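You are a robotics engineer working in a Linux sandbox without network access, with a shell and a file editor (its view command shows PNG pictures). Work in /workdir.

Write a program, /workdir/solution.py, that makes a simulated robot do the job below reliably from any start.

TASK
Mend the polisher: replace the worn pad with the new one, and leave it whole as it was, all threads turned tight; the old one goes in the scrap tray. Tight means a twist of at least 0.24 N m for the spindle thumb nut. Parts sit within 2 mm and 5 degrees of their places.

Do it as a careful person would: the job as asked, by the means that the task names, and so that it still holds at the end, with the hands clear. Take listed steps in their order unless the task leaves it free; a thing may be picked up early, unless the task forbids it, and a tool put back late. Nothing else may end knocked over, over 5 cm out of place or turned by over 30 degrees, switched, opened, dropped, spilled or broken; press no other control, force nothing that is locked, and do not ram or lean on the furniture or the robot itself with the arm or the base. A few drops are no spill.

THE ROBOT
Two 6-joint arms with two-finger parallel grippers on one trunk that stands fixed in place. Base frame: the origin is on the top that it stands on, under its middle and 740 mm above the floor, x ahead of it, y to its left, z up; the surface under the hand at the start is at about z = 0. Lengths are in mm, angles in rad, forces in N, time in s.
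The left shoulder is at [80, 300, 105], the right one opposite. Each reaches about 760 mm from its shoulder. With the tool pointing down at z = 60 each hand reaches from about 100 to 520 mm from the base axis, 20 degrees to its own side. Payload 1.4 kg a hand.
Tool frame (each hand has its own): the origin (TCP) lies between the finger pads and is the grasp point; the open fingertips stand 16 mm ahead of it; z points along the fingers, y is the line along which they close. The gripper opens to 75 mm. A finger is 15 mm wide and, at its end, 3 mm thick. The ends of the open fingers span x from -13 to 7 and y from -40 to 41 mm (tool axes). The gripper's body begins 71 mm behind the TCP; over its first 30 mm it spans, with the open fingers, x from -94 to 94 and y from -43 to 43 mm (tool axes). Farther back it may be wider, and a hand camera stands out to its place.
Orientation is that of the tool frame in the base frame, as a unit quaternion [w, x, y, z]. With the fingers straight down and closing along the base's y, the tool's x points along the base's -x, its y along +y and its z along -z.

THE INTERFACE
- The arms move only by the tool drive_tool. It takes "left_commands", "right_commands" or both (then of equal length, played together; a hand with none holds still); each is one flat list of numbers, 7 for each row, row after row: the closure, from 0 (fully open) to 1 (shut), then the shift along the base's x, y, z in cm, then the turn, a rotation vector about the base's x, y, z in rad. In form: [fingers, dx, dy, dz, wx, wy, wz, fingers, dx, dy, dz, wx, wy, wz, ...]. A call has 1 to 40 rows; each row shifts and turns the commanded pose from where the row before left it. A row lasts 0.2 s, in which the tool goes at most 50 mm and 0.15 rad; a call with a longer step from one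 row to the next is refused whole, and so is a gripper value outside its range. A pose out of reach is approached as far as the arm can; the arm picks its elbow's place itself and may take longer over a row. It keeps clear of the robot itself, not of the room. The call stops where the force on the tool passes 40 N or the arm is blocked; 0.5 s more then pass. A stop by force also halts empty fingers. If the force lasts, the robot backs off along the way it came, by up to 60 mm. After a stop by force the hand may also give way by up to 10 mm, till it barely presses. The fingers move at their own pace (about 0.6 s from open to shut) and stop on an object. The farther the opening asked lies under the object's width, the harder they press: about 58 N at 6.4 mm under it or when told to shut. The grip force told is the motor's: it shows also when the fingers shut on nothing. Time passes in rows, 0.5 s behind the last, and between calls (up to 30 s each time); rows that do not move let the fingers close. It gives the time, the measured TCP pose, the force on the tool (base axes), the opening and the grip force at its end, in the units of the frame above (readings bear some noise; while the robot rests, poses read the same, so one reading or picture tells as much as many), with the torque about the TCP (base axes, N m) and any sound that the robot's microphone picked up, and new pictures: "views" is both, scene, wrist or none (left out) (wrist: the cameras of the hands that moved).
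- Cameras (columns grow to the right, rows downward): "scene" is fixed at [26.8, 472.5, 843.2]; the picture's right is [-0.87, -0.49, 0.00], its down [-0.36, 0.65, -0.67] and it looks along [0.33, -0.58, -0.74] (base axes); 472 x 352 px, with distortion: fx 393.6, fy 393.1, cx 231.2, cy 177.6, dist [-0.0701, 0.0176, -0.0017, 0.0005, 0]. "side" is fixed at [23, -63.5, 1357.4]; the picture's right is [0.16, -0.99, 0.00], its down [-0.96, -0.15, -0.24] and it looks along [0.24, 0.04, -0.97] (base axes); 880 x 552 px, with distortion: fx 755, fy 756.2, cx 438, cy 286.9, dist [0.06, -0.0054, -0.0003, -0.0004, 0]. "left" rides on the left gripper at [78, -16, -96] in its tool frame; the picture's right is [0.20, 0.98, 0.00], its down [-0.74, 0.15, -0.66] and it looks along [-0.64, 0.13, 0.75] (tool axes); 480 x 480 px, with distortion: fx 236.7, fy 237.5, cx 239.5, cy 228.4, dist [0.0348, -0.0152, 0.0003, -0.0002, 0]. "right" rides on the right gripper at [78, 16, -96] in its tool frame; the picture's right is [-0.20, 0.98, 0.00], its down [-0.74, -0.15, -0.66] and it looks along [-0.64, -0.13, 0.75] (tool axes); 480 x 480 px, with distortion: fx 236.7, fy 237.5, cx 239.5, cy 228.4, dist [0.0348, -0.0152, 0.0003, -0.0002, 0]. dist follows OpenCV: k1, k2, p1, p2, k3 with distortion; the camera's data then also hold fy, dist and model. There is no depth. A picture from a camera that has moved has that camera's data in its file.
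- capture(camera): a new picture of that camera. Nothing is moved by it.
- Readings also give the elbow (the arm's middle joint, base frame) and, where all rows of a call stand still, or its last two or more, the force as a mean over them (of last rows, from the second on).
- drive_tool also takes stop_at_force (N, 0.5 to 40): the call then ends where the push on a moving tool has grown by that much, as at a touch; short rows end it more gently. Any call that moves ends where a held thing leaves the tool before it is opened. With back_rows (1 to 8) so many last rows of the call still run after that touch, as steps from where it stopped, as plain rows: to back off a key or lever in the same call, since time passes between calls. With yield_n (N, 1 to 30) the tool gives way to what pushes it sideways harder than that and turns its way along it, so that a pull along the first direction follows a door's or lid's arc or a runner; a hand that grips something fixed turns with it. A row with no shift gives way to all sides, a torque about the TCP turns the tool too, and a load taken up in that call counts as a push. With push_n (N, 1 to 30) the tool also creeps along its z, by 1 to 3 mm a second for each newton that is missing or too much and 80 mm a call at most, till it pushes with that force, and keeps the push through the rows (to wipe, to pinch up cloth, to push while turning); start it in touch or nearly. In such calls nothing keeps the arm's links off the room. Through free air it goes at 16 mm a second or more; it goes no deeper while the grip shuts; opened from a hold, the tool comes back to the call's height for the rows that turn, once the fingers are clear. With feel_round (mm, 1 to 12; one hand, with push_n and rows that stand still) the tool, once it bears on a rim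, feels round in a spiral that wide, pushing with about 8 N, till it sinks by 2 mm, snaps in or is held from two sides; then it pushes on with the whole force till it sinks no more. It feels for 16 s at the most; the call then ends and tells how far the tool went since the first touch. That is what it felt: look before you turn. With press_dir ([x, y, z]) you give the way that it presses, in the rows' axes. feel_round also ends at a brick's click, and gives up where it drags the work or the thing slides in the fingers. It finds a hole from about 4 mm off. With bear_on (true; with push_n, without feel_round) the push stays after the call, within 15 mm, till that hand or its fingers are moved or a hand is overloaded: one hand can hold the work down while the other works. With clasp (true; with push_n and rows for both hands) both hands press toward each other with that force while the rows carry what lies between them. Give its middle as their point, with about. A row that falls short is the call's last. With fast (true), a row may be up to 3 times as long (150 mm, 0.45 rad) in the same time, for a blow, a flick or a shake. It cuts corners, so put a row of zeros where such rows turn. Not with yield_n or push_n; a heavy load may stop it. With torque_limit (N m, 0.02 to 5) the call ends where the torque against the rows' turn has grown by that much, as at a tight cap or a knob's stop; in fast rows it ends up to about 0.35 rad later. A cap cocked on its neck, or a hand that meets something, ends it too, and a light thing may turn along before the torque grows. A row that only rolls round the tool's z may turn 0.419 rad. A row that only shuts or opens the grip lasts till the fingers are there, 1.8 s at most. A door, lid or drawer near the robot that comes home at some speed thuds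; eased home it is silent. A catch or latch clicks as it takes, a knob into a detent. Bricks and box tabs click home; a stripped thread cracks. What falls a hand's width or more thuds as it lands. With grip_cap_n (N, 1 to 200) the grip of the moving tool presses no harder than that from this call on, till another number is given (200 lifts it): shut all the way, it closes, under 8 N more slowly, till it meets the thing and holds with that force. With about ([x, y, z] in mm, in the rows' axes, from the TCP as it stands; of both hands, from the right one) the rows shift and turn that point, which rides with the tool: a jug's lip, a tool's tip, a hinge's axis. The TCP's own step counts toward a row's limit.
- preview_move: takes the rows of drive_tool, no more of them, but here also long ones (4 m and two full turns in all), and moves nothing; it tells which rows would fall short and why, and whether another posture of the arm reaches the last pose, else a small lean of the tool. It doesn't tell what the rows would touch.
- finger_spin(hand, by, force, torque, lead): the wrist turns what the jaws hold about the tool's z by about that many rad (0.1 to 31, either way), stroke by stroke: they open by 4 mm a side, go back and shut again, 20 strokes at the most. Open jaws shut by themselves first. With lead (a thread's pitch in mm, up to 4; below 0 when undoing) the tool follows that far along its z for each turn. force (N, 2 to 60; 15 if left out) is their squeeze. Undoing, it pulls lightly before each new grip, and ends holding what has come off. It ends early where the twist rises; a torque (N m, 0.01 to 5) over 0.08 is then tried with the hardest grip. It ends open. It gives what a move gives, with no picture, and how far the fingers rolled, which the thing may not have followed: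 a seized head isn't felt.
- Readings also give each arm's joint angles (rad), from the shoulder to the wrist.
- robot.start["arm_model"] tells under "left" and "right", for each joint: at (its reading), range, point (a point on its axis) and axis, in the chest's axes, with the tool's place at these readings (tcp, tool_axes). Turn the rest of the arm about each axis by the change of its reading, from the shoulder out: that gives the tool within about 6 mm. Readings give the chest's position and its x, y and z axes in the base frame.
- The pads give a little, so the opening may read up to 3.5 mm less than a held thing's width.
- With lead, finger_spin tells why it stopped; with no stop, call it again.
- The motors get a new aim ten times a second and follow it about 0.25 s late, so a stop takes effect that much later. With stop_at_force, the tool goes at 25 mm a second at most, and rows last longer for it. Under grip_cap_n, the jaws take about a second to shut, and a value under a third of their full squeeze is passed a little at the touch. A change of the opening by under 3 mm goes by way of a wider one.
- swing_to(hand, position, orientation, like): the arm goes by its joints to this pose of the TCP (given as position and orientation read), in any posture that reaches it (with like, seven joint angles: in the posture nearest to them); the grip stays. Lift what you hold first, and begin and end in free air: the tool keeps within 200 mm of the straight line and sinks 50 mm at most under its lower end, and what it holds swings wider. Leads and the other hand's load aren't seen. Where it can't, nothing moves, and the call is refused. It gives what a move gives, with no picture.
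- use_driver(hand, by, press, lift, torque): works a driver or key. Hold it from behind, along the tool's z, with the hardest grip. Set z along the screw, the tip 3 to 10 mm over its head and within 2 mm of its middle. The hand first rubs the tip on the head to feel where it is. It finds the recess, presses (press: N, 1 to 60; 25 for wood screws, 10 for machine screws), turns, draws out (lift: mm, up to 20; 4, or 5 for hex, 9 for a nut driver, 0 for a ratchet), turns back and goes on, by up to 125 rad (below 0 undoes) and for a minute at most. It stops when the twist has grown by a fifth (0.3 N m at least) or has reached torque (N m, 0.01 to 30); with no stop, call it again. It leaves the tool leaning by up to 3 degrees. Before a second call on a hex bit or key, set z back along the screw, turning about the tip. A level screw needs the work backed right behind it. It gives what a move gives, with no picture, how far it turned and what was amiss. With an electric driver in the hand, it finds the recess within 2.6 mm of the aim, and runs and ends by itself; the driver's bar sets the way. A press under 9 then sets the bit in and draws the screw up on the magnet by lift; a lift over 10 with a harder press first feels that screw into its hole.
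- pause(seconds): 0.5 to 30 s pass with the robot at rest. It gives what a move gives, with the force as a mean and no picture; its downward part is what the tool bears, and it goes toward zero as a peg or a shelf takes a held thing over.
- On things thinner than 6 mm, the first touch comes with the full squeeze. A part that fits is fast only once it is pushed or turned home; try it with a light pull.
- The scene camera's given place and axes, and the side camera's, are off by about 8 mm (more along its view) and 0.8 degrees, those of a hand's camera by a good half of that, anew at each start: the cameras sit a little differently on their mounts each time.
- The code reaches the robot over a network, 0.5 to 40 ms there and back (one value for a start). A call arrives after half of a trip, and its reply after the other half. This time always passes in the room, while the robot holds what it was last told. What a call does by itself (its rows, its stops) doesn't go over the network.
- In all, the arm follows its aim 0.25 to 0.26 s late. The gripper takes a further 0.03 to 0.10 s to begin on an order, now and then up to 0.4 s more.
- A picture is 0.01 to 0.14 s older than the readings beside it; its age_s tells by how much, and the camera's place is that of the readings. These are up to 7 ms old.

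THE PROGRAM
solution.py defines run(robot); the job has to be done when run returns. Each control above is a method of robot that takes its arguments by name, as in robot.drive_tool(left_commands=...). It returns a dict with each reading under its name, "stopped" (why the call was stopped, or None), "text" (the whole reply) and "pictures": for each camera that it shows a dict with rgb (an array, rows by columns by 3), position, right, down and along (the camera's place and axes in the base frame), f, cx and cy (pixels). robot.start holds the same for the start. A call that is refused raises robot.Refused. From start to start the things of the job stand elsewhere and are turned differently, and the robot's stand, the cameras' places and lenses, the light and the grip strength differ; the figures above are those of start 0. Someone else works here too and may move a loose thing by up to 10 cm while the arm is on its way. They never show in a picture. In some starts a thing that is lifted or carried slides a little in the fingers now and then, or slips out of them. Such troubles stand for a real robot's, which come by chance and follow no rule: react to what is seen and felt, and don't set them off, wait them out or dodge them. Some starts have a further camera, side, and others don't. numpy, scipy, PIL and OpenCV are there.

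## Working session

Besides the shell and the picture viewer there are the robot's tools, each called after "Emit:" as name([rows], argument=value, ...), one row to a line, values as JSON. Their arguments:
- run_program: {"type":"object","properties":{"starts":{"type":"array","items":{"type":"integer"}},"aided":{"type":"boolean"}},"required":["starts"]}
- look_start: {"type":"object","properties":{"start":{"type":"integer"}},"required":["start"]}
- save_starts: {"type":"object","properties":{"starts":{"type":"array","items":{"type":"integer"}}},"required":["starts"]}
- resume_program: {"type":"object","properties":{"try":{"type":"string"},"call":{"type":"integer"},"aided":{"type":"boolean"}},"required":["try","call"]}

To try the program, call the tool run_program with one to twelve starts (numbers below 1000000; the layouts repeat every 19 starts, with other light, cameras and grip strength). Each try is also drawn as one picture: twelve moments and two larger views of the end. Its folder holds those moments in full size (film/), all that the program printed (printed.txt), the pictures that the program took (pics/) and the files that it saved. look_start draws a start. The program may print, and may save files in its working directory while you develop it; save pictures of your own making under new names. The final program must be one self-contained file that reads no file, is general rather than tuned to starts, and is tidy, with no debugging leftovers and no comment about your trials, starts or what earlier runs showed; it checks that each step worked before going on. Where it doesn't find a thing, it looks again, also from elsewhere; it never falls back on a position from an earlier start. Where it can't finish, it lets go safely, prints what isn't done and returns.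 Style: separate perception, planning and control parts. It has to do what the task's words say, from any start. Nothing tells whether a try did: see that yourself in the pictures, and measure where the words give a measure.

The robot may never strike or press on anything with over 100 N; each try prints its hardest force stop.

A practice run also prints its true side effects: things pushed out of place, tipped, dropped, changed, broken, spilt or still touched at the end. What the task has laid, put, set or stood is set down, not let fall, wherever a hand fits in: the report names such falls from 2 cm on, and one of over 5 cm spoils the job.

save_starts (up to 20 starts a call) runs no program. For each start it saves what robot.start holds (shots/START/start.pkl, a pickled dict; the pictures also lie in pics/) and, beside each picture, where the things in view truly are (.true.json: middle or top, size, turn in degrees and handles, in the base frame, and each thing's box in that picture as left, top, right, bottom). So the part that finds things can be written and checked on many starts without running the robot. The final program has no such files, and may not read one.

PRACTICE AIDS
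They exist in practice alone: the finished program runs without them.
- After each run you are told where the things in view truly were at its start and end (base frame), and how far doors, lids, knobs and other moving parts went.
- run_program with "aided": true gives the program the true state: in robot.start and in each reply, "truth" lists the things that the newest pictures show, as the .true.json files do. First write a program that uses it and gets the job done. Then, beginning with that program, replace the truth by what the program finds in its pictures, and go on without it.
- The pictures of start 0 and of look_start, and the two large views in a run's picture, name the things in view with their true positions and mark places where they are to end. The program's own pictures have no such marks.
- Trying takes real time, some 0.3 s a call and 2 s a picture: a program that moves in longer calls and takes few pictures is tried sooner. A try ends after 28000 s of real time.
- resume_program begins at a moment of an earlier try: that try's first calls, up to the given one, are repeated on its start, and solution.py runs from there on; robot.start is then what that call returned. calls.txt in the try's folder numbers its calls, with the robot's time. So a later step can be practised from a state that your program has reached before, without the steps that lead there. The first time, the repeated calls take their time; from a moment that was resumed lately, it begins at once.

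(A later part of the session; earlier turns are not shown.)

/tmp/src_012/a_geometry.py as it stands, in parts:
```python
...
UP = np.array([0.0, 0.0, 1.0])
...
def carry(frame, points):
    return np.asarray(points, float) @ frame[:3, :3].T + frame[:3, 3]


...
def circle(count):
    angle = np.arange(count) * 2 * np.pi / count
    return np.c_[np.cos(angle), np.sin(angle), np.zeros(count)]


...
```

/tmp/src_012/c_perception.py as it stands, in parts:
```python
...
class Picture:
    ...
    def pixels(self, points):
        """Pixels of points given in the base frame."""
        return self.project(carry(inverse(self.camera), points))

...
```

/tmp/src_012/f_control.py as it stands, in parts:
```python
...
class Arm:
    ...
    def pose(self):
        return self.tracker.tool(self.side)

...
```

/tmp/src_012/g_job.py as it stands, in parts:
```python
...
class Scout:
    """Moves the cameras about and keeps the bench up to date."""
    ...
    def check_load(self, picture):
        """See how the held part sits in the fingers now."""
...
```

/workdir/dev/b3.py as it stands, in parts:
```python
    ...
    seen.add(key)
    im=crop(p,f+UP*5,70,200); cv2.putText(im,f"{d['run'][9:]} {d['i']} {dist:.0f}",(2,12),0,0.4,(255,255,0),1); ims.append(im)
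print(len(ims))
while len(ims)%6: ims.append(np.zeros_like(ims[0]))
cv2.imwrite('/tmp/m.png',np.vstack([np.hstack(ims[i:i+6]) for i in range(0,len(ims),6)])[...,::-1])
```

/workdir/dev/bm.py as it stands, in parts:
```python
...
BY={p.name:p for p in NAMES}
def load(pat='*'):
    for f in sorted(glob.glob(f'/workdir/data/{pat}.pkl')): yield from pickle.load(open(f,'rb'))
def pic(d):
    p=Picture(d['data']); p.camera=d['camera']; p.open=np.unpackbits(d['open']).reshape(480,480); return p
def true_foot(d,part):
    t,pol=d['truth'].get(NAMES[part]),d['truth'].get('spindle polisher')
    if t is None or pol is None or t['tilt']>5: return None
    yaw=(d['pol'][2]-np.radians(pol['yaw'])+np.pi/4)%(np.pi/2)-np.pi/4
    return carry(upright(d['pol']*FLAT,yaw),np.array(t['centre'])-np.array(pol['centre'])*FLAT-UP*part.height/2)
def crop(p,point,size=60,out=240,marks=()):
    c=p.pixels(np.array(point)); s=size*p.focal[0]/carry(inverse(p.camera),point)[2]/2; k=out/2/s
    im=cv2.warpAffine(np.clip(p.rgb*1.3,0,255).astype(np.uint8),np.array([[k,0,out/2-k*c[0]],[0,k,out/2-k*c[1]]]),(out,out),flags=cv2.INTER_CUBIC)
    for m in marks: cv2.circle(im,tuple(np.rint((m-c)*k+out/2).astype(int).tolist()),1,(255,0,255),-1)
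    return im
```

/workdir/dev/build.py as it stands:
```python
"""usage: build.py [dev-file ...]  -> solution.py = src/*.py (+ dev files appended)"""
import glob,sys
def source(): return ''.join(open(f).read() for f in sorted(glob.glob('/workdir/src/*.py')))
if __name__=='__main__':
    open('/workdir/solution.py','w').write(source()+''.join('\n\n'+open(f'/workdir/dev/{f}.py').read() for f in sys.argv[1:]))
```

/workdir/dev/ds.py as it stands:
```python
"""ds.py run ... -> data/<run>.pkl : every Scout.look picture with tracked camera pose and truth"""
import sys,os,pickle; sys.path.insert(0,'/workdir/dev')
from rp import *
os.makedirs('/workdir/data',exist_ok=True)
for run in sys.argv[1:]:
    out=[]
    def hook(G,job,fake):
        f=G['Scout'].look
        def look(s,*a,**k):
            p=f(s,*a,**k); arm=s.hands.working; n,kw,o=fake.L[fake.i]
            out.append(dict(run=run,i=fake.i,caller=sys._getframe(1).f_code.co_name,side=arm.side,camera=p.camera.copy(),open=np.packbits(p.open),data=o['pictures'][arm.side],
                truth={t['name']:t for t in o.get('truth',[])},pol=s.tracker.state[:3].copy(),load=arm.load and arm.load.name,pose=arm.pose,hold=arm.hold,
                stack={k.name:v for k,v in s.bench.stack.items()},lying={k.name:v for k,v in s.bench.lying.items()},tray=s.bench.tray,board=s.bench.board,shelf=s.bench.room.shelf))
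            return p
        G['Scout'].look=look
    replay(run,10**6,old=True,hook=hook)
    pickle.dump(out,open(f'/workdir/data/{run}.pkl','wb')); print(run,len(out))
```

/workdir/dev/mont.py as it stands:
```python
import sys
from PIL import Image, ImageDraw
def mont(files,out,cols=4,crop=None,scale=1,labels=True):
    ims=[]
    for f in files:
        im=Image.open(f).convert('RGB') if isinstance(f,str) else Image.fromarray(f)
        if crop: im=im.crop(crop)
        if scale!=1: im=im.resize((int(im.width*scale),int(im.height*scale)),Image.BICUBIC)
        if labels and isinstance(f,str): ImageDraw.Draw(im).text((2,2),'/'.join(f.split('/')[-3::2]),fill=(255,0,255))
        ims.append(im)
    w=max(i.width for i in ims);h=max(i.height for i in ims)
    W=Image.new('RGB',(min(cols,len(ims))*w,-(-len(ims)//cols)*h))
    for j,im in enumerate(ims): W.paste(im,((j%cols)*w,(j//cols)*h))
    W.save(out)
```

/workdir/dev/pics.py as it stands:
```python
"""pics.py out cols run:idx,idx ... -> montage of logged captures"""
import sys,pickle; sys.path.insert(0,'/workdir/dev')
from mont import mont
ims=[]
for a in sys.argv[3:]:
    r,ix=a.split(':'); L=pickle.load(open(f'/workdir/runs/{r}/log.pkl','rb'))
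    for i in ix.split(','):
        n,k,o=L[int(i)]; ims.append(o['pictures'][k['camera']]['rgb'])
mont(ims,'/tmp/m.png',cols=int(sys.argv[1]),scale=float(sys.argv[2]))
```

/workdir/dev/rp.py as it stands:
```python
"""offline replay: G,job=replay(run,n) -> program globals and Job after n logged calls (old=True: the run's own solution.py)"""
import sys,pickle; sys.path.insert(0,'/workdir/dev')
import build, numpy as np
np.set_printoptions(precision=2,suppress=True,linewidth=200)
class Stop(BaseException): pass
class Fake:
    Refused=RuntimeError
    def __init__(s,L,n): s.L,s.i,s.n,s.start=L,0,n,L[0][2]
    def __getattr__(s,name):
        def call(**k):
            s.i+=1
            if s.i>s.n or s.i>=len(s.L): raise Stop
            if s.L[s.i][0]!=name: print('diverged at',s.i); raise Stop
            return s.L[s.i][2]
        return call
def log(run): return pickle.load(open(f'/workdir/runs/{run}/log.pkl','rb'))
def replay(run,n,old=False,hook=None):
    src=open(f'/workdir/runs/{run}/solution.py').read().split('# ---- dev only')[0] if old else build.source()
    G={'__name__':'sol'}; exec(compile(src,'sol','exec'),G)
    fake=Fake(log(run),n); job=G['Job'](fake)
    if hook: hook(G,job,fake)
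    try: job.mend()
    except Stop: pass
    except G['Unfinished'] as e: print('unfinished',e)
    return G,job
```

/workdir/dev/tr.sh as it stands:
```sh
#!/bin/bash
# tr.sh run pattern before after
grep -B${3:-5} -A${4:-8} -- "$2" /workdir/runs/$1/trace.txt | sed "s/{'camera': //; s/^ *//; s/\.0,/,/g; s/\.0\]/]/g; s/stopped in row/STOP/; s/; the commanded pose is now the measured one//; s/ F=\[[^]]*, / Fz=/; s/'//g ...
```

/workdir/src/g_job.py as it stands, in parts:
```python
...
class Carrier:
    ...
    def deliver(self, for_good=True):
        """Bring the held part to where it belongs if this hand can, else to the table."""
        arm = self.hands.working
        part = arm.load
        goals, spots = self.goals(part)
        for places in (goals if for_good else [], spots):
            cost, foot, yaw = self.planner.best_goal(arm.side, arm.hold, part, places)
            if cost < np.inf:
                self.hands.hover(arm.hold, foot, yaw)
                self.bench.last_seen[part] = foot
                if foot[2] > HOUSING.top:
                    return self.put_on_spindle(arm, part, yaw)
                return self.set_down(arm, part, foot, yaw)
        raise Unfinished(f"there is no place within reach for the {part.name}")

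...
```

```bash
cd /workdir; for s in 1 2 3 4 5 6 7 8 9 12 13 14; do echo "-- $s"; awk '/^== (set_down|put_on)/{n=$2" "$4; f=1} /check_load/{ if(f){sub(/.*share/,""); sub(/foot-axis.*/,""); print n,$0; f=0} }' runs/012_start$s/trace.txt | sed 's/set_down/sd/; s/put_on_spindle/sp/; s/moved//; s/  */ /g' | tr '\n' '|'; echo; done; grep -h "grip\b" runs/012_start5/calls.txt | head -3; python - <<'E'
import sys; sys.path.insert(0,'/workdir/dev')
from rp import *
for s in (1,2,3,4,5,6,7,8,9,12,13,14):
    L=log(f'012_start{s}'); g=[(k['grip_cap_n'],o[('left' if 'left_commands' in k else 'right')+'_gripper_force']) for n,k,o in L if 'grip_cap_n' in k]
    print(s,{c:round(np.median([b for a,b in g if a==c]),1) for c in (24,30,55)})
E
```

```text
-- 1
sd thumb 0.87 [-2.3 1.3 0.5 -0.1 0.8 0. ] |sd clamp 0.82 [-2.1 0.4 -0.2 0.2 0.3 -0. ] |sd worn 0.96 [-0.9 0.2 -1.9 -0.3 -0.1 0.2] |sp new 0.87 [ 0.1 -0.1 -1. 0.4 -0.2 -0. ] |sp clamp 0.73 [-1.1 0.4 0.9 0.1 1. -0. ] |sp thumb 0.79 [0.3 0.4 0.3 0.1 0.3 0. ] |
-- 2
sd thumb 0.98 [-4.5 0. -0.7 0.2 0.3 -0.1] |sd clamp 0.82 [-0.2 -0.3 0.5 -0. 0.5 0. ] |sd worn 1.00 [-0.7 0.1 -1.7 -0.1 -0.8 0.1] |sp new 0.94 [-0.3 0.1 -1.4 0.1 -0.5 -0.1] |sp clamp 0.78 [-1. -0.1 0.3 0.1 0.6 -0. ] |sp thumb 0.84 [ 0.1 -0.4 1.2 -0. 0.8 0. ] |
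-- 3
sd thumb 0.80 [-2.7 2.2 1.4 0.3 1. 0. ] |sd clamp 0.73 [-2. 0.3 -0.1 0.1 0.2 -0. ] |sd worn 0.92 [-1.4 0.2 -2. -0.3 -0.3 0.1] |sp new 0.81 [-0. -0.2 -0.7 0.4 -0.2 -0. ] |sp clamp 0.58 [-0.1 0.7 3.3 0.3 -0.2 0. ] |sp thumb 0.78 [0.3 0.4 1.2 0.1 0.6 0. ] |
-- 4
sd thumb 0.84 [-5.5 -0.1 0.6 -0.4 1.2 0.2] |sd clamp 0.74 [-0.9 -0.7 -0.5 -0.4 -0.7 0.2] |sd worn 0.93 [-1. 0.2 -0.8 -0.2 -0.1 0.1] |sp new 0.91 [-0.3 -0.3 -1. 0. -0.8 -0. ] |sp clamp 0.91 [ 0.5 -0.3 0.5 0. 0.2 -0. ] |sp thumb 0.18 [ 1. -0.2 -1.3 0. 0.3 -0. ] |
-- 5
sd thumb 0.88 [-3.5 1. -0.1 -0.3 0.6 0. ] |sd clamp 0.82 [-0.7 -0.3 -0.4 0.4 0.3 -0. ] |sd worn 0.96 [-0.9 0.1 -0.9 -0.1 -0.3 0.1] |sp new 0.84 [-0.7 -0.2 -0.3 -0.2 0.4 -0. ] |sp clamp 0.88 [-1.1 -0.1 0.6 0.1 0.6 -0. ] |sp thumb 0.91 [-0.3 -0.3 0.9 -0. 0.9 0. ] |
-- 6
sd thumb 0.82 [-3.6 0.1 -1.1 0.1 0.3 0. ] |sd clamp 0.86 [-1.1 0.1 -0. -0.3 0.6 0.1] |sd worn 1.00 [-1.5 -0. -1.5 0. -0.2 -0. ] |sp new 0.82 [-0.4 -0.2 -1.1 -0.3 -0.2 0. ] |sp clamp 0.82 [-0.9 0. -0.3 0.4 0.3 -0.1] |sp thumb 0.94 [ 0.3 -0.4 1.6 -0.1 1. 0. ] |
-- 7
sd thumb 0.83 [-1.9 -0.2 -1.3 0. 0. -0. ] |sd worn 0.94 [-0.2 0.1 -1.6 -0.4 -0.6 0.2] |sp new 0.88 [-0.5 -0.3 -1.1 0.6 -1.1 -0.2] |sp clamp 0.15 [0. 0. 0. 0. 0. 0.] |sp thumb 0.29 [-1.9 -0.3 0.7 -0.1 0.5 0.1] |
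-- 8
sd thumb 0.93 [-2.4 -0.3 -0.9 0.1 0.5 -0. ] |sd clamp 0.32 [-0.3 -0.5 -0.5 -0.8 0.1 -0. ] |sd worn 0.94 [-0.3 0. -1.5 -0.2 -0.2 0.1] |sp new 0.76 [-0.4 -0.1 -1.2 0. 0.3 0. ] |sp clamp 0.32 [ 2.8 0.1 -1. 0.3 -0.4 0. ] |sp thumb 0.91 [-0.4 -0.2 1.3 -0.3 0.8 0. ] |
-- 9
sd thumb 0.84 [-2.7 0.4 -0.7 -0.3 0.4 0. ] |sd clamp 0.87 [-1.4 0.1 -0.2 -0.2 0.4 0. ] |sd worn 1.00 [-1.5 0.1 -1.2 -0.3 -0.1 0.2] |sp new 0.89 [ 0.2 -0. 0.5 0.4 -1.5 -0. ] |sp clamp 0.85 [-0.5 0.3 0.3 0.1 0.7 -0. ] |sp thumb 0.84 [-0.9 -0.4 0.4 -0.2 0.8 0. ] |
-- 12
sd thumb 0.89 [-2.4 -0.9 -1.3 0.1 0.2 0. ] |sd clamp 0.80 [-1.2 0.1 -0.8 -0.6 -0.6 0.1] |sd worn 0.93 [-1.9 -0.1 -1.3 -0.1 -0.4 0. ] |sp new 0.90 [-0.2 -0.1 -1. 0.1 0. -0. ] |sp clamp 0.82 [-1.7 0.2 0.5 -0.1 0.6 0. ] |sp thumb 0.78 [-0.3 -0.3 0.5 -0. 0.4 -0. ] |
-- 13
sd thumb 0.96 [-4. 1.4 0.4 -0.1 0.9 0. ] |sd clamp 0.93 [-0.9 0.4 -0. 0.2 0.2 -0. ] |sd worn 0.96 [-0.7 0.2 -1. -0.3 -0.1 0.2] |sp new 0.94 [-0.5 0.1 -1.1 0.2 -0.6 -0. ] |sp clamp 0.90 [-0.9 0.1 -0.5 -0.2 -0.2 0. ] |sp thumb 0.91 [-0.4 0.5 1.2 -0.1 1. 0. ] |
-- 14
sd thumb 0.83 [-3. -0.4 -1.6 0. 0.3 -0. ] |sd worn 0.94 [-2.4 0.1 -1.5 -0.1 -1.3 0. ] |sp new 0.82 [-0.1 -0.2 -1.5 0.2 0.1 -0. ] |sp clamp 0.71 [ 0.4 0.2 1.1 0.1 0.8 -0. ] |sp thumb 0.84 [ 0.4 -0.1 0.8 -0. 0.4 -0. ] |
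1 {24: np.float64(24.5), 30: np.float64(27.0), 55: np.float64(50.0)}
2 {24: np.float64(21.2), 30: np.float64(26.8), 55: np.float64(57.2)}
3 {24: np.float64(20.5), 30: np.float64(30.6), 55: np.float64(51.8)}
4 {24: np.float64(23.8), 30: np.float64(27.8), 55: np.float64(50.7)}
5 {24: np.float64(20.6), 30: np.float64(26.3), 55: np.float64(53.0)}
6 {24: np.float64(20.7), 30: np.float64(25.9), 55: np.float64(52.8)}
7 {24: np.float64(20.3), 30: np.float64(28.9), 55: np.float64(50.9)}
8 {24: np.float64(21.1), 30: np.float64(27.1), 55: np.float64(57.1)}
9 {24: np.float64(20.5), 30: np.float64(26.4), 55: np.float64(53.8)}
12 {24: np.float64(20.9), 30: np.float64(26.4), 55: np.float64(53.5)}
13 {24: np.float64(22.1), 30: np.float64(28.0), 55: np.float64(58.9)}
14 {24: np.float64(20.7), 30: np.float64(26.4), 55: np.float64(55.2)}
```

```bash
cd /workdir; python - <<'E'
import sys; sys.path.insert(0,'/workdir/dev')
from rp import *
for s,rs in ((5,(range(158,161),range(173,176),range(186,188),range(197,203))),(14,(range(95,99),range(159,162))),(7,(range(96,100),))):
    L=log(f'012_start{s}')
    for r in rs:
        for i in r:
            n,k,o=L[i]
            if n!='drive_tool': continue
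            h='left' if 'left_commands' in k else 'right'
            print(s,i,o['time_s'],len(k[h+'_commands'])//7,o[h+'_width'],o[h+'_gripper_force'],o[h+'_position'],[l for l in o['text'].split('\n') if not l.startswith(('left','right','chest','time','stopped'))],o.get('sound'))
        print()
print(L[99][2]['text'])
E
```

```text
5 158 261.4 1 35.0 26.0 [200.7, -135.5, 18.3] [] None
5 159 262.4 2 36.0 0.0 [199.1, -138.7, 28.5] [] None
5 160 263.6 5 0.0 0.1 [199.7, -137.5, 52.4] [] None

5 173 278.8 1 34.6 31.3 [199.0, -137.8, 18.0] [] None
5 174 279.7 2 34.6 32.0 [197.2, -140.5, 28.1] [] None
5 175 282.1 5 3.1 0.1 [198.7, -140.2, 141.5] [] None

5 186 296.2 1 34.3 25.6 [195.9, -138.4, 18.0] [] None
5 187 298.4 2 0.0 40.7 [194.5, -140.3, 28.9] [] None

5 197 309.9 1 34.3 26.5 [192.5, -143.1, 18.3] [] None
5 198 311.4 2 34.3 31.4 [190.9, -144.7, 27.2] [] None
5 199 313.0 5 34.3 31.8 [192.4, -143.7, 140.0] [] None
5 200 314.8 6 34.3 31.6 [288.5, -14.6, 145.2] [] None
5 202 316.7 6 34.3 30.8 [284.7, -15.3, 139.6] [] None

14 95 178.3 1 34.2 26.4 [180.1, -20.9, 114.7] [] None
14 96 179.3 2 34.2 26.2 [179.1, -20.6, 125.0] [] None
14 97 180.4 2 34.2 26.8 [179.6, -18.7, 145.4] [] None
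14 98 182.9 7 1.1 0.1 [196.6, 116.6, 148.9] [] None

14 159 265.4 1 34.2 26.3 [203.9, 119.2, 18.4] [] None
14 160 266.3 2 34.2 26.1 [200.3, 121.3, 27.4] [] None
14 161 268.7 5 0.8 0.0 [202.8, 119.8, 142.2] [] None

7 96 173.1 1 34.8 26.9 [289.5, -155.9, 110.7] [] None
7 97 174.0 2 34.8 27.6 [289.9, -156.9, 120.8] [] None
7 98 175.2 2 34.8 28.1 [289.4, -156.6, 141.2] [] None
7 99 177.3 6 0.0 3.1 [174.3, -61.8, 146.7] [] None

time_s: 177.3
left_position: [240.3, 321.5, 188.9]
left_orientation: [0.29, -0.079, 0.953, 0.014]
left_ft_force: [-0.4, -0.2, 1.2]
left_moment: [0.01, 0.03, -0.01]
left_width: 75.1
left_gripper_force: 0.0
left_joint angles: [-0.126, -0.679, 0.0, 2.072, 1.159, 1.574, 0.038]
left_elbow: [-84.9, 282.1, 311.0]
right_position: [174.3, -61.8, 146.7]
right_orientation: [0.029, -0.549, 0.835, -0.004]
right_ft_force: [0.8, 0.3, 0.8]
right_moment: [0.0, -0.02, 0.04]
right_width: 0.0
right_gripper_force: 3.1
right_joint angles: [1.15, 0.098, 0.0, 1.63, 1.368, 1.609, -0.014]
right_elbow: [79.0, -257.9, 368.1]
right joints allow a turn about the tool's z of: [2.094, -2.094]
chest position: [-0.3, -0.1, 105.1]
chest axes: [[1.0, 0.0, 0.0], [0.0, 1.0, 0.0], [0.0, 0.0, 1.0]]
stopped in row 6 (right hand): the held thing left the tool; the commanded pose is now the measured one
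```

View /workdir/runs/012_start7/film.png

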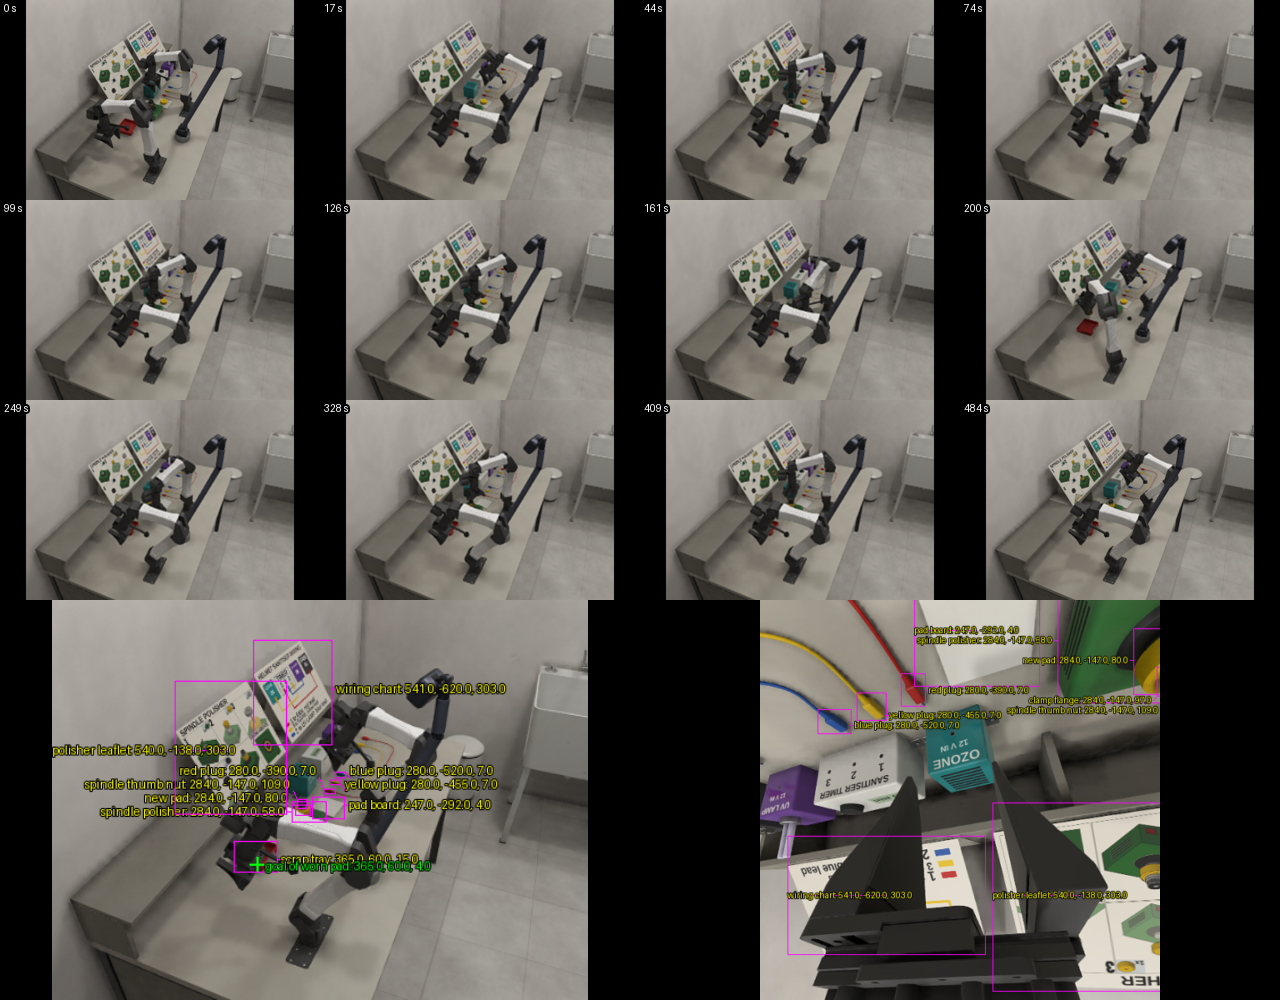

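```bash
cd /workdir; python dev/ds.py 012_start7 012_start8 012_start4 012_start3 > /tmp/o1 & python dev/ds.py 012_start5 012_start14 012_start2 012_start13 012_start12 >/tmp/o2; wait; cat > dev/b6.py <<'E'
"""in-hand fits with low share: overlay"""
import sys; sys.path.insert(0,'/workdir/dev')
from bm import *
ims=[]
for d in load(sys.argv[1]):
    if not d['load']: continue
    part=BY[d['load']]; p=pic(d)
    class S: pass
    sc=S(); sc.hands=S(); arm=sc.hands.working=S(); arm.load,arm.pose,arm.hold=part,d['pose'],d['hold']
    shares=[]; f0=fit_part
    def fit_part(*a):
        r=f0(*a); shares.append(r[1]); return r
    Scout.check_load(sc,p); fit_part=f0
    fr=arm.pose@arm.hold; t=true_foot(d,part)
    if max(shares)<float(sys.argv[2]):
        print(d['run'],d['i'],d['caller'],part.name,np.round(shares,2).tolist(),None if t is None else (fr[:3,3]-t,(d['pose']@d['hold'])[:3,3]-t))
        im=crop(p,fr[:3,3]+UP*part.height/2,70,240,p.pixels(carry(fr,np.vstack([circle(24)*part.radius,circle(8)*5])+UP*part.height)))
        cv2.putText(im,f"{d['run'][9:]} {d['i']}",(2,12),0,0.4,(255,255,0),1); ims.append(im)
while len(ims)%5: ims.append(np.zeros_like(ims[0]))
cv2.imwrite('/tmp/m.png',np.vstack([np.hstack(ims[i:i+5]) for i in range(0,len(ims),5)])[...,::-1])
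E
python dev/b6.py '012*' 0.66
```

```text
Traceback (most recent call last):
  File "/workdir/dev/b6.py", line 15, in <module>
    if max(shares)<float(sys.argv[2]):
       ~~~^^^^^^^^
ValueError: max() iterable argument is empty
```

View /tmp/m.png

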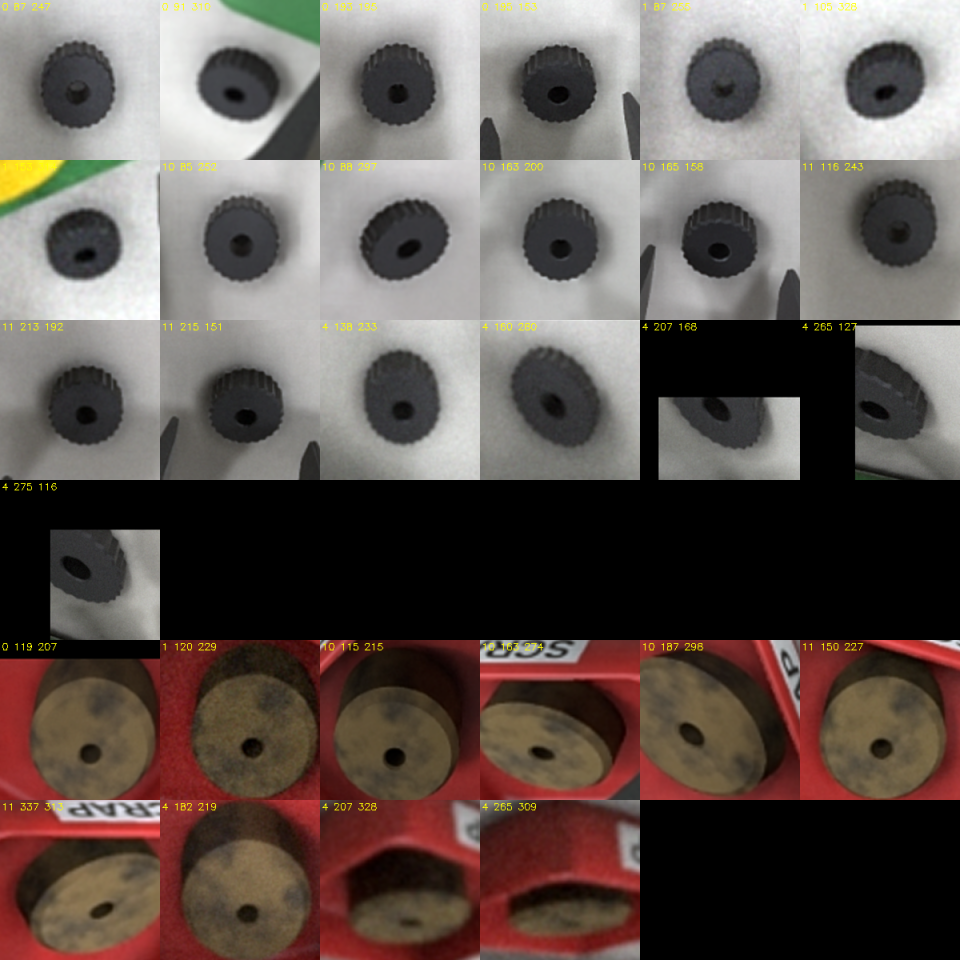

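```bash
cd /workdir; sed -i 's/^from bm import \*/from bm import *; import bm/; s/shares=\[\]; f0=fit_part/shares=[]; f0=bm.fit_part/; s/def fit_part(\*a):/def fp(*a):/; s/Scout.check_load(sc,p); fit_part=f0/bm.fit_part=fp; Scout.check_load(sc,p); bm.fit_part=f0/' dev/b6.py; rm /tmp/m.png; python dev/b6.py '012*' 0.66
```

```text
012_start12 185 put_on_spindle thumb nut [0.62, 0.59, 0.33, 0.6, 0.31, 0.42] (array([-0.1,  0.1,  0.1]), array([-0. ,  0.3, -0.1]))
012_start3 165 put_on_spindle clamp flange [0.57, 0.23, 0.57, 0.59, 0.18, 0.58] (array([ 1.5, -2.1, -2.1]), array([ 0.8, -2.3,  1.2]))
012_start3 169 put_on_spindle clamp flange [0.56, 0.57, 0.56, 0.57, 0.2, 0.16] (array([ 1.8, -2.6, -2.9]), array([ 1.7, -2.3, -2.4]))
012_start3 172 put_on_spindle clamp flange [0.59, 0.59, 0.58, 0.57, 0.17, 0.3] (array([ 1.9, -2.7, -2.3]), array([ 2.1, -2.9, -2.7]))
012_start3 176 put_on_spindle clamp flange [0.58, 0.59, 0.58, 0.59, 0.2, 0.14] (array([ 1.6, -2.3, -2.3]), array([ 1.4, -2. , -1.9]))
012_start3 180 put_on_spindle clamp flange [0.59, 0.59, 0.58, 0.55, 0.24, 0.12] (array([ 1.8, -2.7, -2.4]), array([ 1.9, -2.9, -2.6]))
012_start3 184 put_on_spindle clamp flange [0.57, 0.57, 0.56, 0.55, 0.17, 0.17] (array([ 1.6, -1.6, -2.7]), array([ 1.7, -1.7, -2.8]))
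012_start4 232 put_on_spindle thumb nut [0.6, 0.53, 0.63, 0.56, 0.16, 0.18] (array([-0.9,  0.7,  1.6]), array([0.4, 1. , 0.7]))
012_start4 234 put_on_spindle thumb nut [0.5, 0.49, 0.48, 0.55, 0.09, 0.25] (array([ 2.2,  0.4, -0.9]), array([-0.6,  0.6,  1.8]))
012_start4 238 put_on_spindle thumb nut [0.6, 0.56, 0.6, 0.54, 0.04, 0.3] (array([ 1.9,  0.3, -0.7]), array([ 2.1,  0.3, -1. ]))
012_start7 161 put_on_spindle clamp flange [0.2, 0.25, 0.15, 0.16, 0.3, 0.15] (array([ -1.1,  -0.2, -12.5]), array([ -1.1,  -0.2, -12.5]))
012_start7 164 put_on_spindle clamp flange [0.19, 0.3, 0.14, 0.16, 0.28, 0.22] (array([ -1. ,  -0.6, -13. ]), array([ -1. ,  -0.6, -13. ]))
012_start7 196 put_on_spindle thumb nut [0.56, 0.55, 0.45, 0.34, 0.54, 0.29] (array([0.2, 0.2, 1.6]), array([-1.6, -0.7,  1.1]))
012_start7 200 put_on_spindle thumb nut [0.65] (array([0.9, 0.6, 1. ]), array([0.3, 0.3, 1.3]))
012_start8 96 set_down clamp flange [0.65, 0.59, 0.61, 0.61, 0.33, 0.32] (array([ 1.7, -0.1,  0.8]), array([1.5, 0.4, 0.3]))
012_start8 153 put_on_spindle clamp flange [0.51, 0.14, 0.53, 0.51, 0.3, 0.32] (array([-0.4, -0.7,  1.7]), array([0.9, 1.7, 0.7]))
012_start8 157 put_on_spindle clamp flange [0.61, 0.61, 0.34, 0.6, 0.22, 0.31] (array([ 0.4, -0.4,  2.4]), array([ 0.4, -0.3,  2.3]))
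012_start8 161 put_on_spindle clamp flange [0.65, 0.6, 0.65, 0.56, 0.27, 0.25] (array([-0.3, -0.9,  2.1]), array([-0.3, -0.8,  1.9]))
```

View /tmp/m.png

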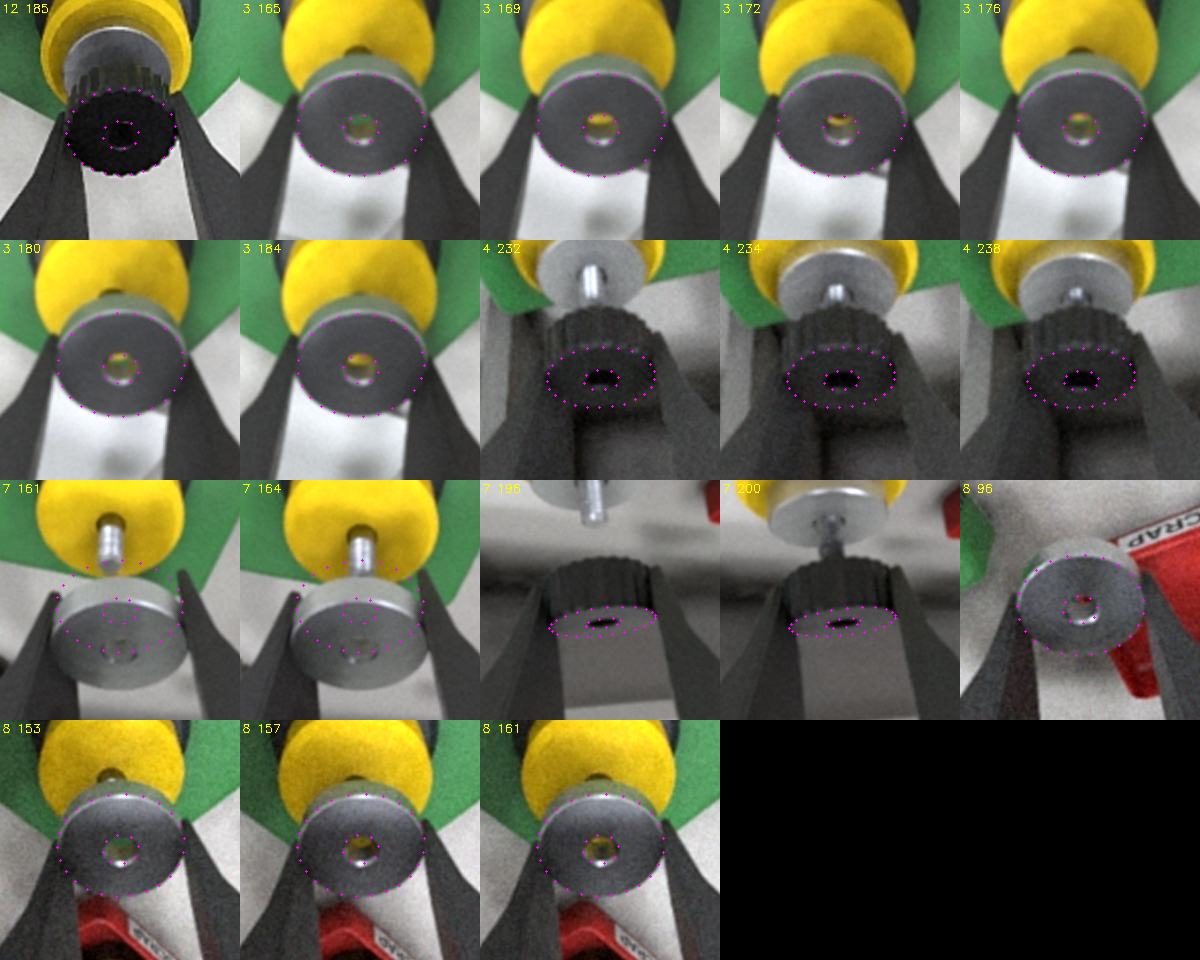

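```bash
cd /workdir; for s in 1 2 3 4 5 6 7 8 9 12 13 14; do echo -n "$s: "; awk '/^== /{f=0} /^== put_on/{f=1; printf " | %s", $4} f&&/press_down/{printf " %s/%s",$4,$6}' runs/012_start$s/trace.txt; echo; done; grep -n "^==\|^   pick\|^   stroke" runs/012_start7/trace.txt | cut -c1-120 | sed -n 8,40p; dev/tr.sh 012_start7 '#157 ' 16 2
```

```text
1:  | new -2.49/105.5 2.94/69.4 | clamp -1.95/106.0 1.44/92.4 4.32/92.3 | thumb 1.07/109.1 4.97/108.9
2:  | new -0.29/107.7 4.66/68.9 | clamp -1.19/106.8 3.23/93.4 | thumb 0.67/108.7 4.07/108.4
3:  | new -0.78/107.2 4.86/69.6 | clamp 5.16/113.2 -1.83/106.2 0.47/91.3 3.16/91.0 | thumb 1.02/109.0 5.01/109.0
4:  | new 2.89/110.9 7.97/69.1 | clamp 0.60/108.6 4.81/93.2 | thumb 0.72/108.8 4.34/108.6
5:  | new 1.37/109.4 5.87/68.5 | clamp -2.23/105.8 1.98/93.2 4.99/93.3 | thumb 1.55/109.5 5.98/109.4
6:  | new -2.68/105.3 2.67/69.4 5.28/69.0 | clamp -1.98/106.0 3.01/94.0 | thumb 1.38/109.4 5.39/109.0
7:  | new -1.88/106.1 2.90/68.8 | clamp -1.46/106.5 3.62/94.1 | thumb 2.00/110.1 6.85/109.9
8:  | new -0.12/107.9 4.83/68.9 | clamp 1.05/109.1 7.00/94.9 | thumb 0.97/109.0 4.91/108.9
9:  | new -0.57/107.4 4.34/68.9 | clamp -1.05/107.0 2.87/92.9 | thumb 1.57/109.6 5.79/109.2
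12:  | new -1.36/106.6 3.66/69.0 | clamp -0.37/107.6 3.72/93.1 | thumb 1.37/109.4 5.49/109.1
13:  | new -2.31/105.7 2.13/68.5 5.07/68.4 | clamp -1.44/106.5 4.26/94.7 | thumb 0.61/108.6 4.38/108.8
14:  | new -1.09/106.9 3.92/69.0 | clamp 0.01/108.0 3.77/92.8 | thumb 1.21/109.2 5.19/109.0
120:== set_down right thumb nut [ 150. -135.    0.] 1.07
133:== pick clamp flange
134:   pick clamp flange [ 292.1 -140.6   93. ]  10.00 -> None 
135:   pick clamp flange [ 292.1 -140.6   93. ]  -> <right c0.6 tilt0.10 0.6> 
150:== recover 
152:== find clamp flange
158:== pick worn pad
159:   pick worn pad [ 293.8 -139.4   68. ]  10.00 -> <left c2.1 tilt0.45 -1.1> 
160:== withdraw
175:== set_down left worn pad [359.1  62.    4. ] -0.07
190:== pick new pad
191:   pick new pad [ 259.5 -291.8    8. ]  inf -> <right c1.5 tilt0.32 -0.6> 
192:== withdraw
213:== put_on_spindle right new pad 0.60
239:== pick clamp flange
240:   pick clamp flange [236.5 -79.8  51.4]  inf -> <right c1.9 tilt0.10 2.3> 
269:== put_on_spindle right clamp flange 0.40
288:== pick thumb nut
289:   pick thumb nut [ 147.2 -138.8    0.8]  inf -> <right c0.7 tilt0.10 1.7> 
310:== recover 
313:== find thumb nut
319:== pick thumb nut
320:   pick thumb nut [ 197.3 -104.7   -1.1]  inf -> <right c2.4 tilt0.60 0.2> 
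341:== put_on_spindle right thumb nut 0.60
368:== screw_on
369:   stroke -> <right tilt0.00 -1.4..2.6> 
469:== clear_hands
470:== withdraw
settle [236.2 -81.1  86.3] -> None miss [ 0.2 -1.3 -1.2 -0.2  0.2 -0.2]
#149 capture right} [(w pad, [284, -147, 81], 0), (lange, [229, -86, 56], 0), (b nut, [142, -141, 7], 0), (n pad, [361, 47, 17], 0)]
observe  right  -> True share 0.82 moved [ 0.3 -0.7 -0.5 -0.1  0.1 -0.1] pol [ 293.4 -139.8]
sight clamp flange  [235.6 -80.5  50.9] 60 -> 0.22 [236.4 -81.1  51.9] 
#150 t=249.2 r n=6 c=0.23 d=[ -0.   -0.6 -15.7] w=-0.00 p=[238.3, -95.9, 73.7] Fz=0.8] Mz=0.0 W=57.7 
#151 t=250.9 r n=6 c=0.23 d=[-0.2 -0.4 -2.9] w=0.00 p=[237.2, -95.6, 69.3] Fz=1.2] Mz=-0.06 W=57.7 
#152 t=252.7 r n=6 c=0.23 d=[ 0.9 -0.7  1.4] w=0.01 p=[238.9, -98.6, 69.8] Fz=-0.9] Mz=-0.06 W=57.7 
settle [236.2 -81.1  71.3] -> None miss [-0.8  2.2  1.   0.2  0.2 -0.6]
#153 t=253.8 r n=3 c=0.23 d=[-0.  -0.  -4.9] w=-0.00 p=[238.6, -97.1, 65.6] Fz=0.9] Mz=0.02 W=57.7 
press_down 4.86 -> 0.74 low 47.6
#154 t=254.8 r n=2 c=0.23 d=[-0. -0. -3.] w=-0.00 p=[239.3, -97.2, 61.2] Fz=1.3] Mz=0.02 W=57.7 
press_down 3 -> -0.64 low 43.3
#155 t=255.7 r n=2 c=0.23 d=[-0. -0. -3.] w=-0.00 p=[239.1, -97.1, 60.2] Fz=-0.1] Mz=-0.01 W=57.7 
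press_down 3 -> 1.40 low 42.3
#156 t=256.6 r n=2 c=0.23 d=[-0. -0. -3.] w=-0.00 p=[239.3, -96.9, 56.4] Fz=0.2] Mz=-0.02 W=57.7 
press_down 3 -> 0.58 low 38.5
#157 t=258.2 r n=1 c=1.00 d=[0. 0. 0.] w=0.00 p=[240.3, -95.2, 55.5] Fz=0.8] Mz=0.0 W=34.8 
shut_on clamp flange -> True low 37.7
#158 t=259.1 r n=2 c=1.00 d=[ 0.1  0.1 12.8] w=0.00 p=[239.4, -96.4, 65] Fz=1.1] Mz=-0.01 W=34.8 
```

```bash
cd /workdir; python - <<'E'
import sys; sys.path.insert(0,'/workdir/dev')
from rp import *
L=log('012_start7')
for t in L[161][2]['truth']:
    if t['name'] in('clamp flange','scrap tray','spindle polisher'): print(t)
E
cat dev/build.py; python dev/pics.py 3 0.85 012_start7:102,149,184
```

```text
{'name': 'spindle polisher', 'centre': [284.0, -147.0, 58.0], 'size': [130.0, 130.0, 116.0], 'yaw': -95.0, 'tilt': 0, 'foot_top_z': [0.0, 116.0]}
{'name': 'clamp flange', 'centre': [283.0, -144.0, 147.0], 'size': [36.0, 36.0, 9.0], 'yaw': 163.0, 'tilt': 0, 'foot_top_z': [143.0, 152.0]}
{'name': 'scrap tray', 'centre': [365.0, 60.0, 15.0], 'size': [120.0, 110.0, 30.0], 'yaw': -90.0, 'tilt': 0, 'foot_top_z': [0.0, 30.0]}
"""usage: build.py [dev-file ...]  -> solution.py = src/*.py (+ dev files appended)"""
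import glob,sys
def source(): return ''.join(open(f).read() for f in sorted(glob.glob('/workdir/src/*.py')))
if __name__=='__main__':
    open('/workdir/solution.py','w').write(source()+''.join('\n\n'+open(f'/workdir/dev/{f}.py').read() for f in sys.argv[1:]))
```

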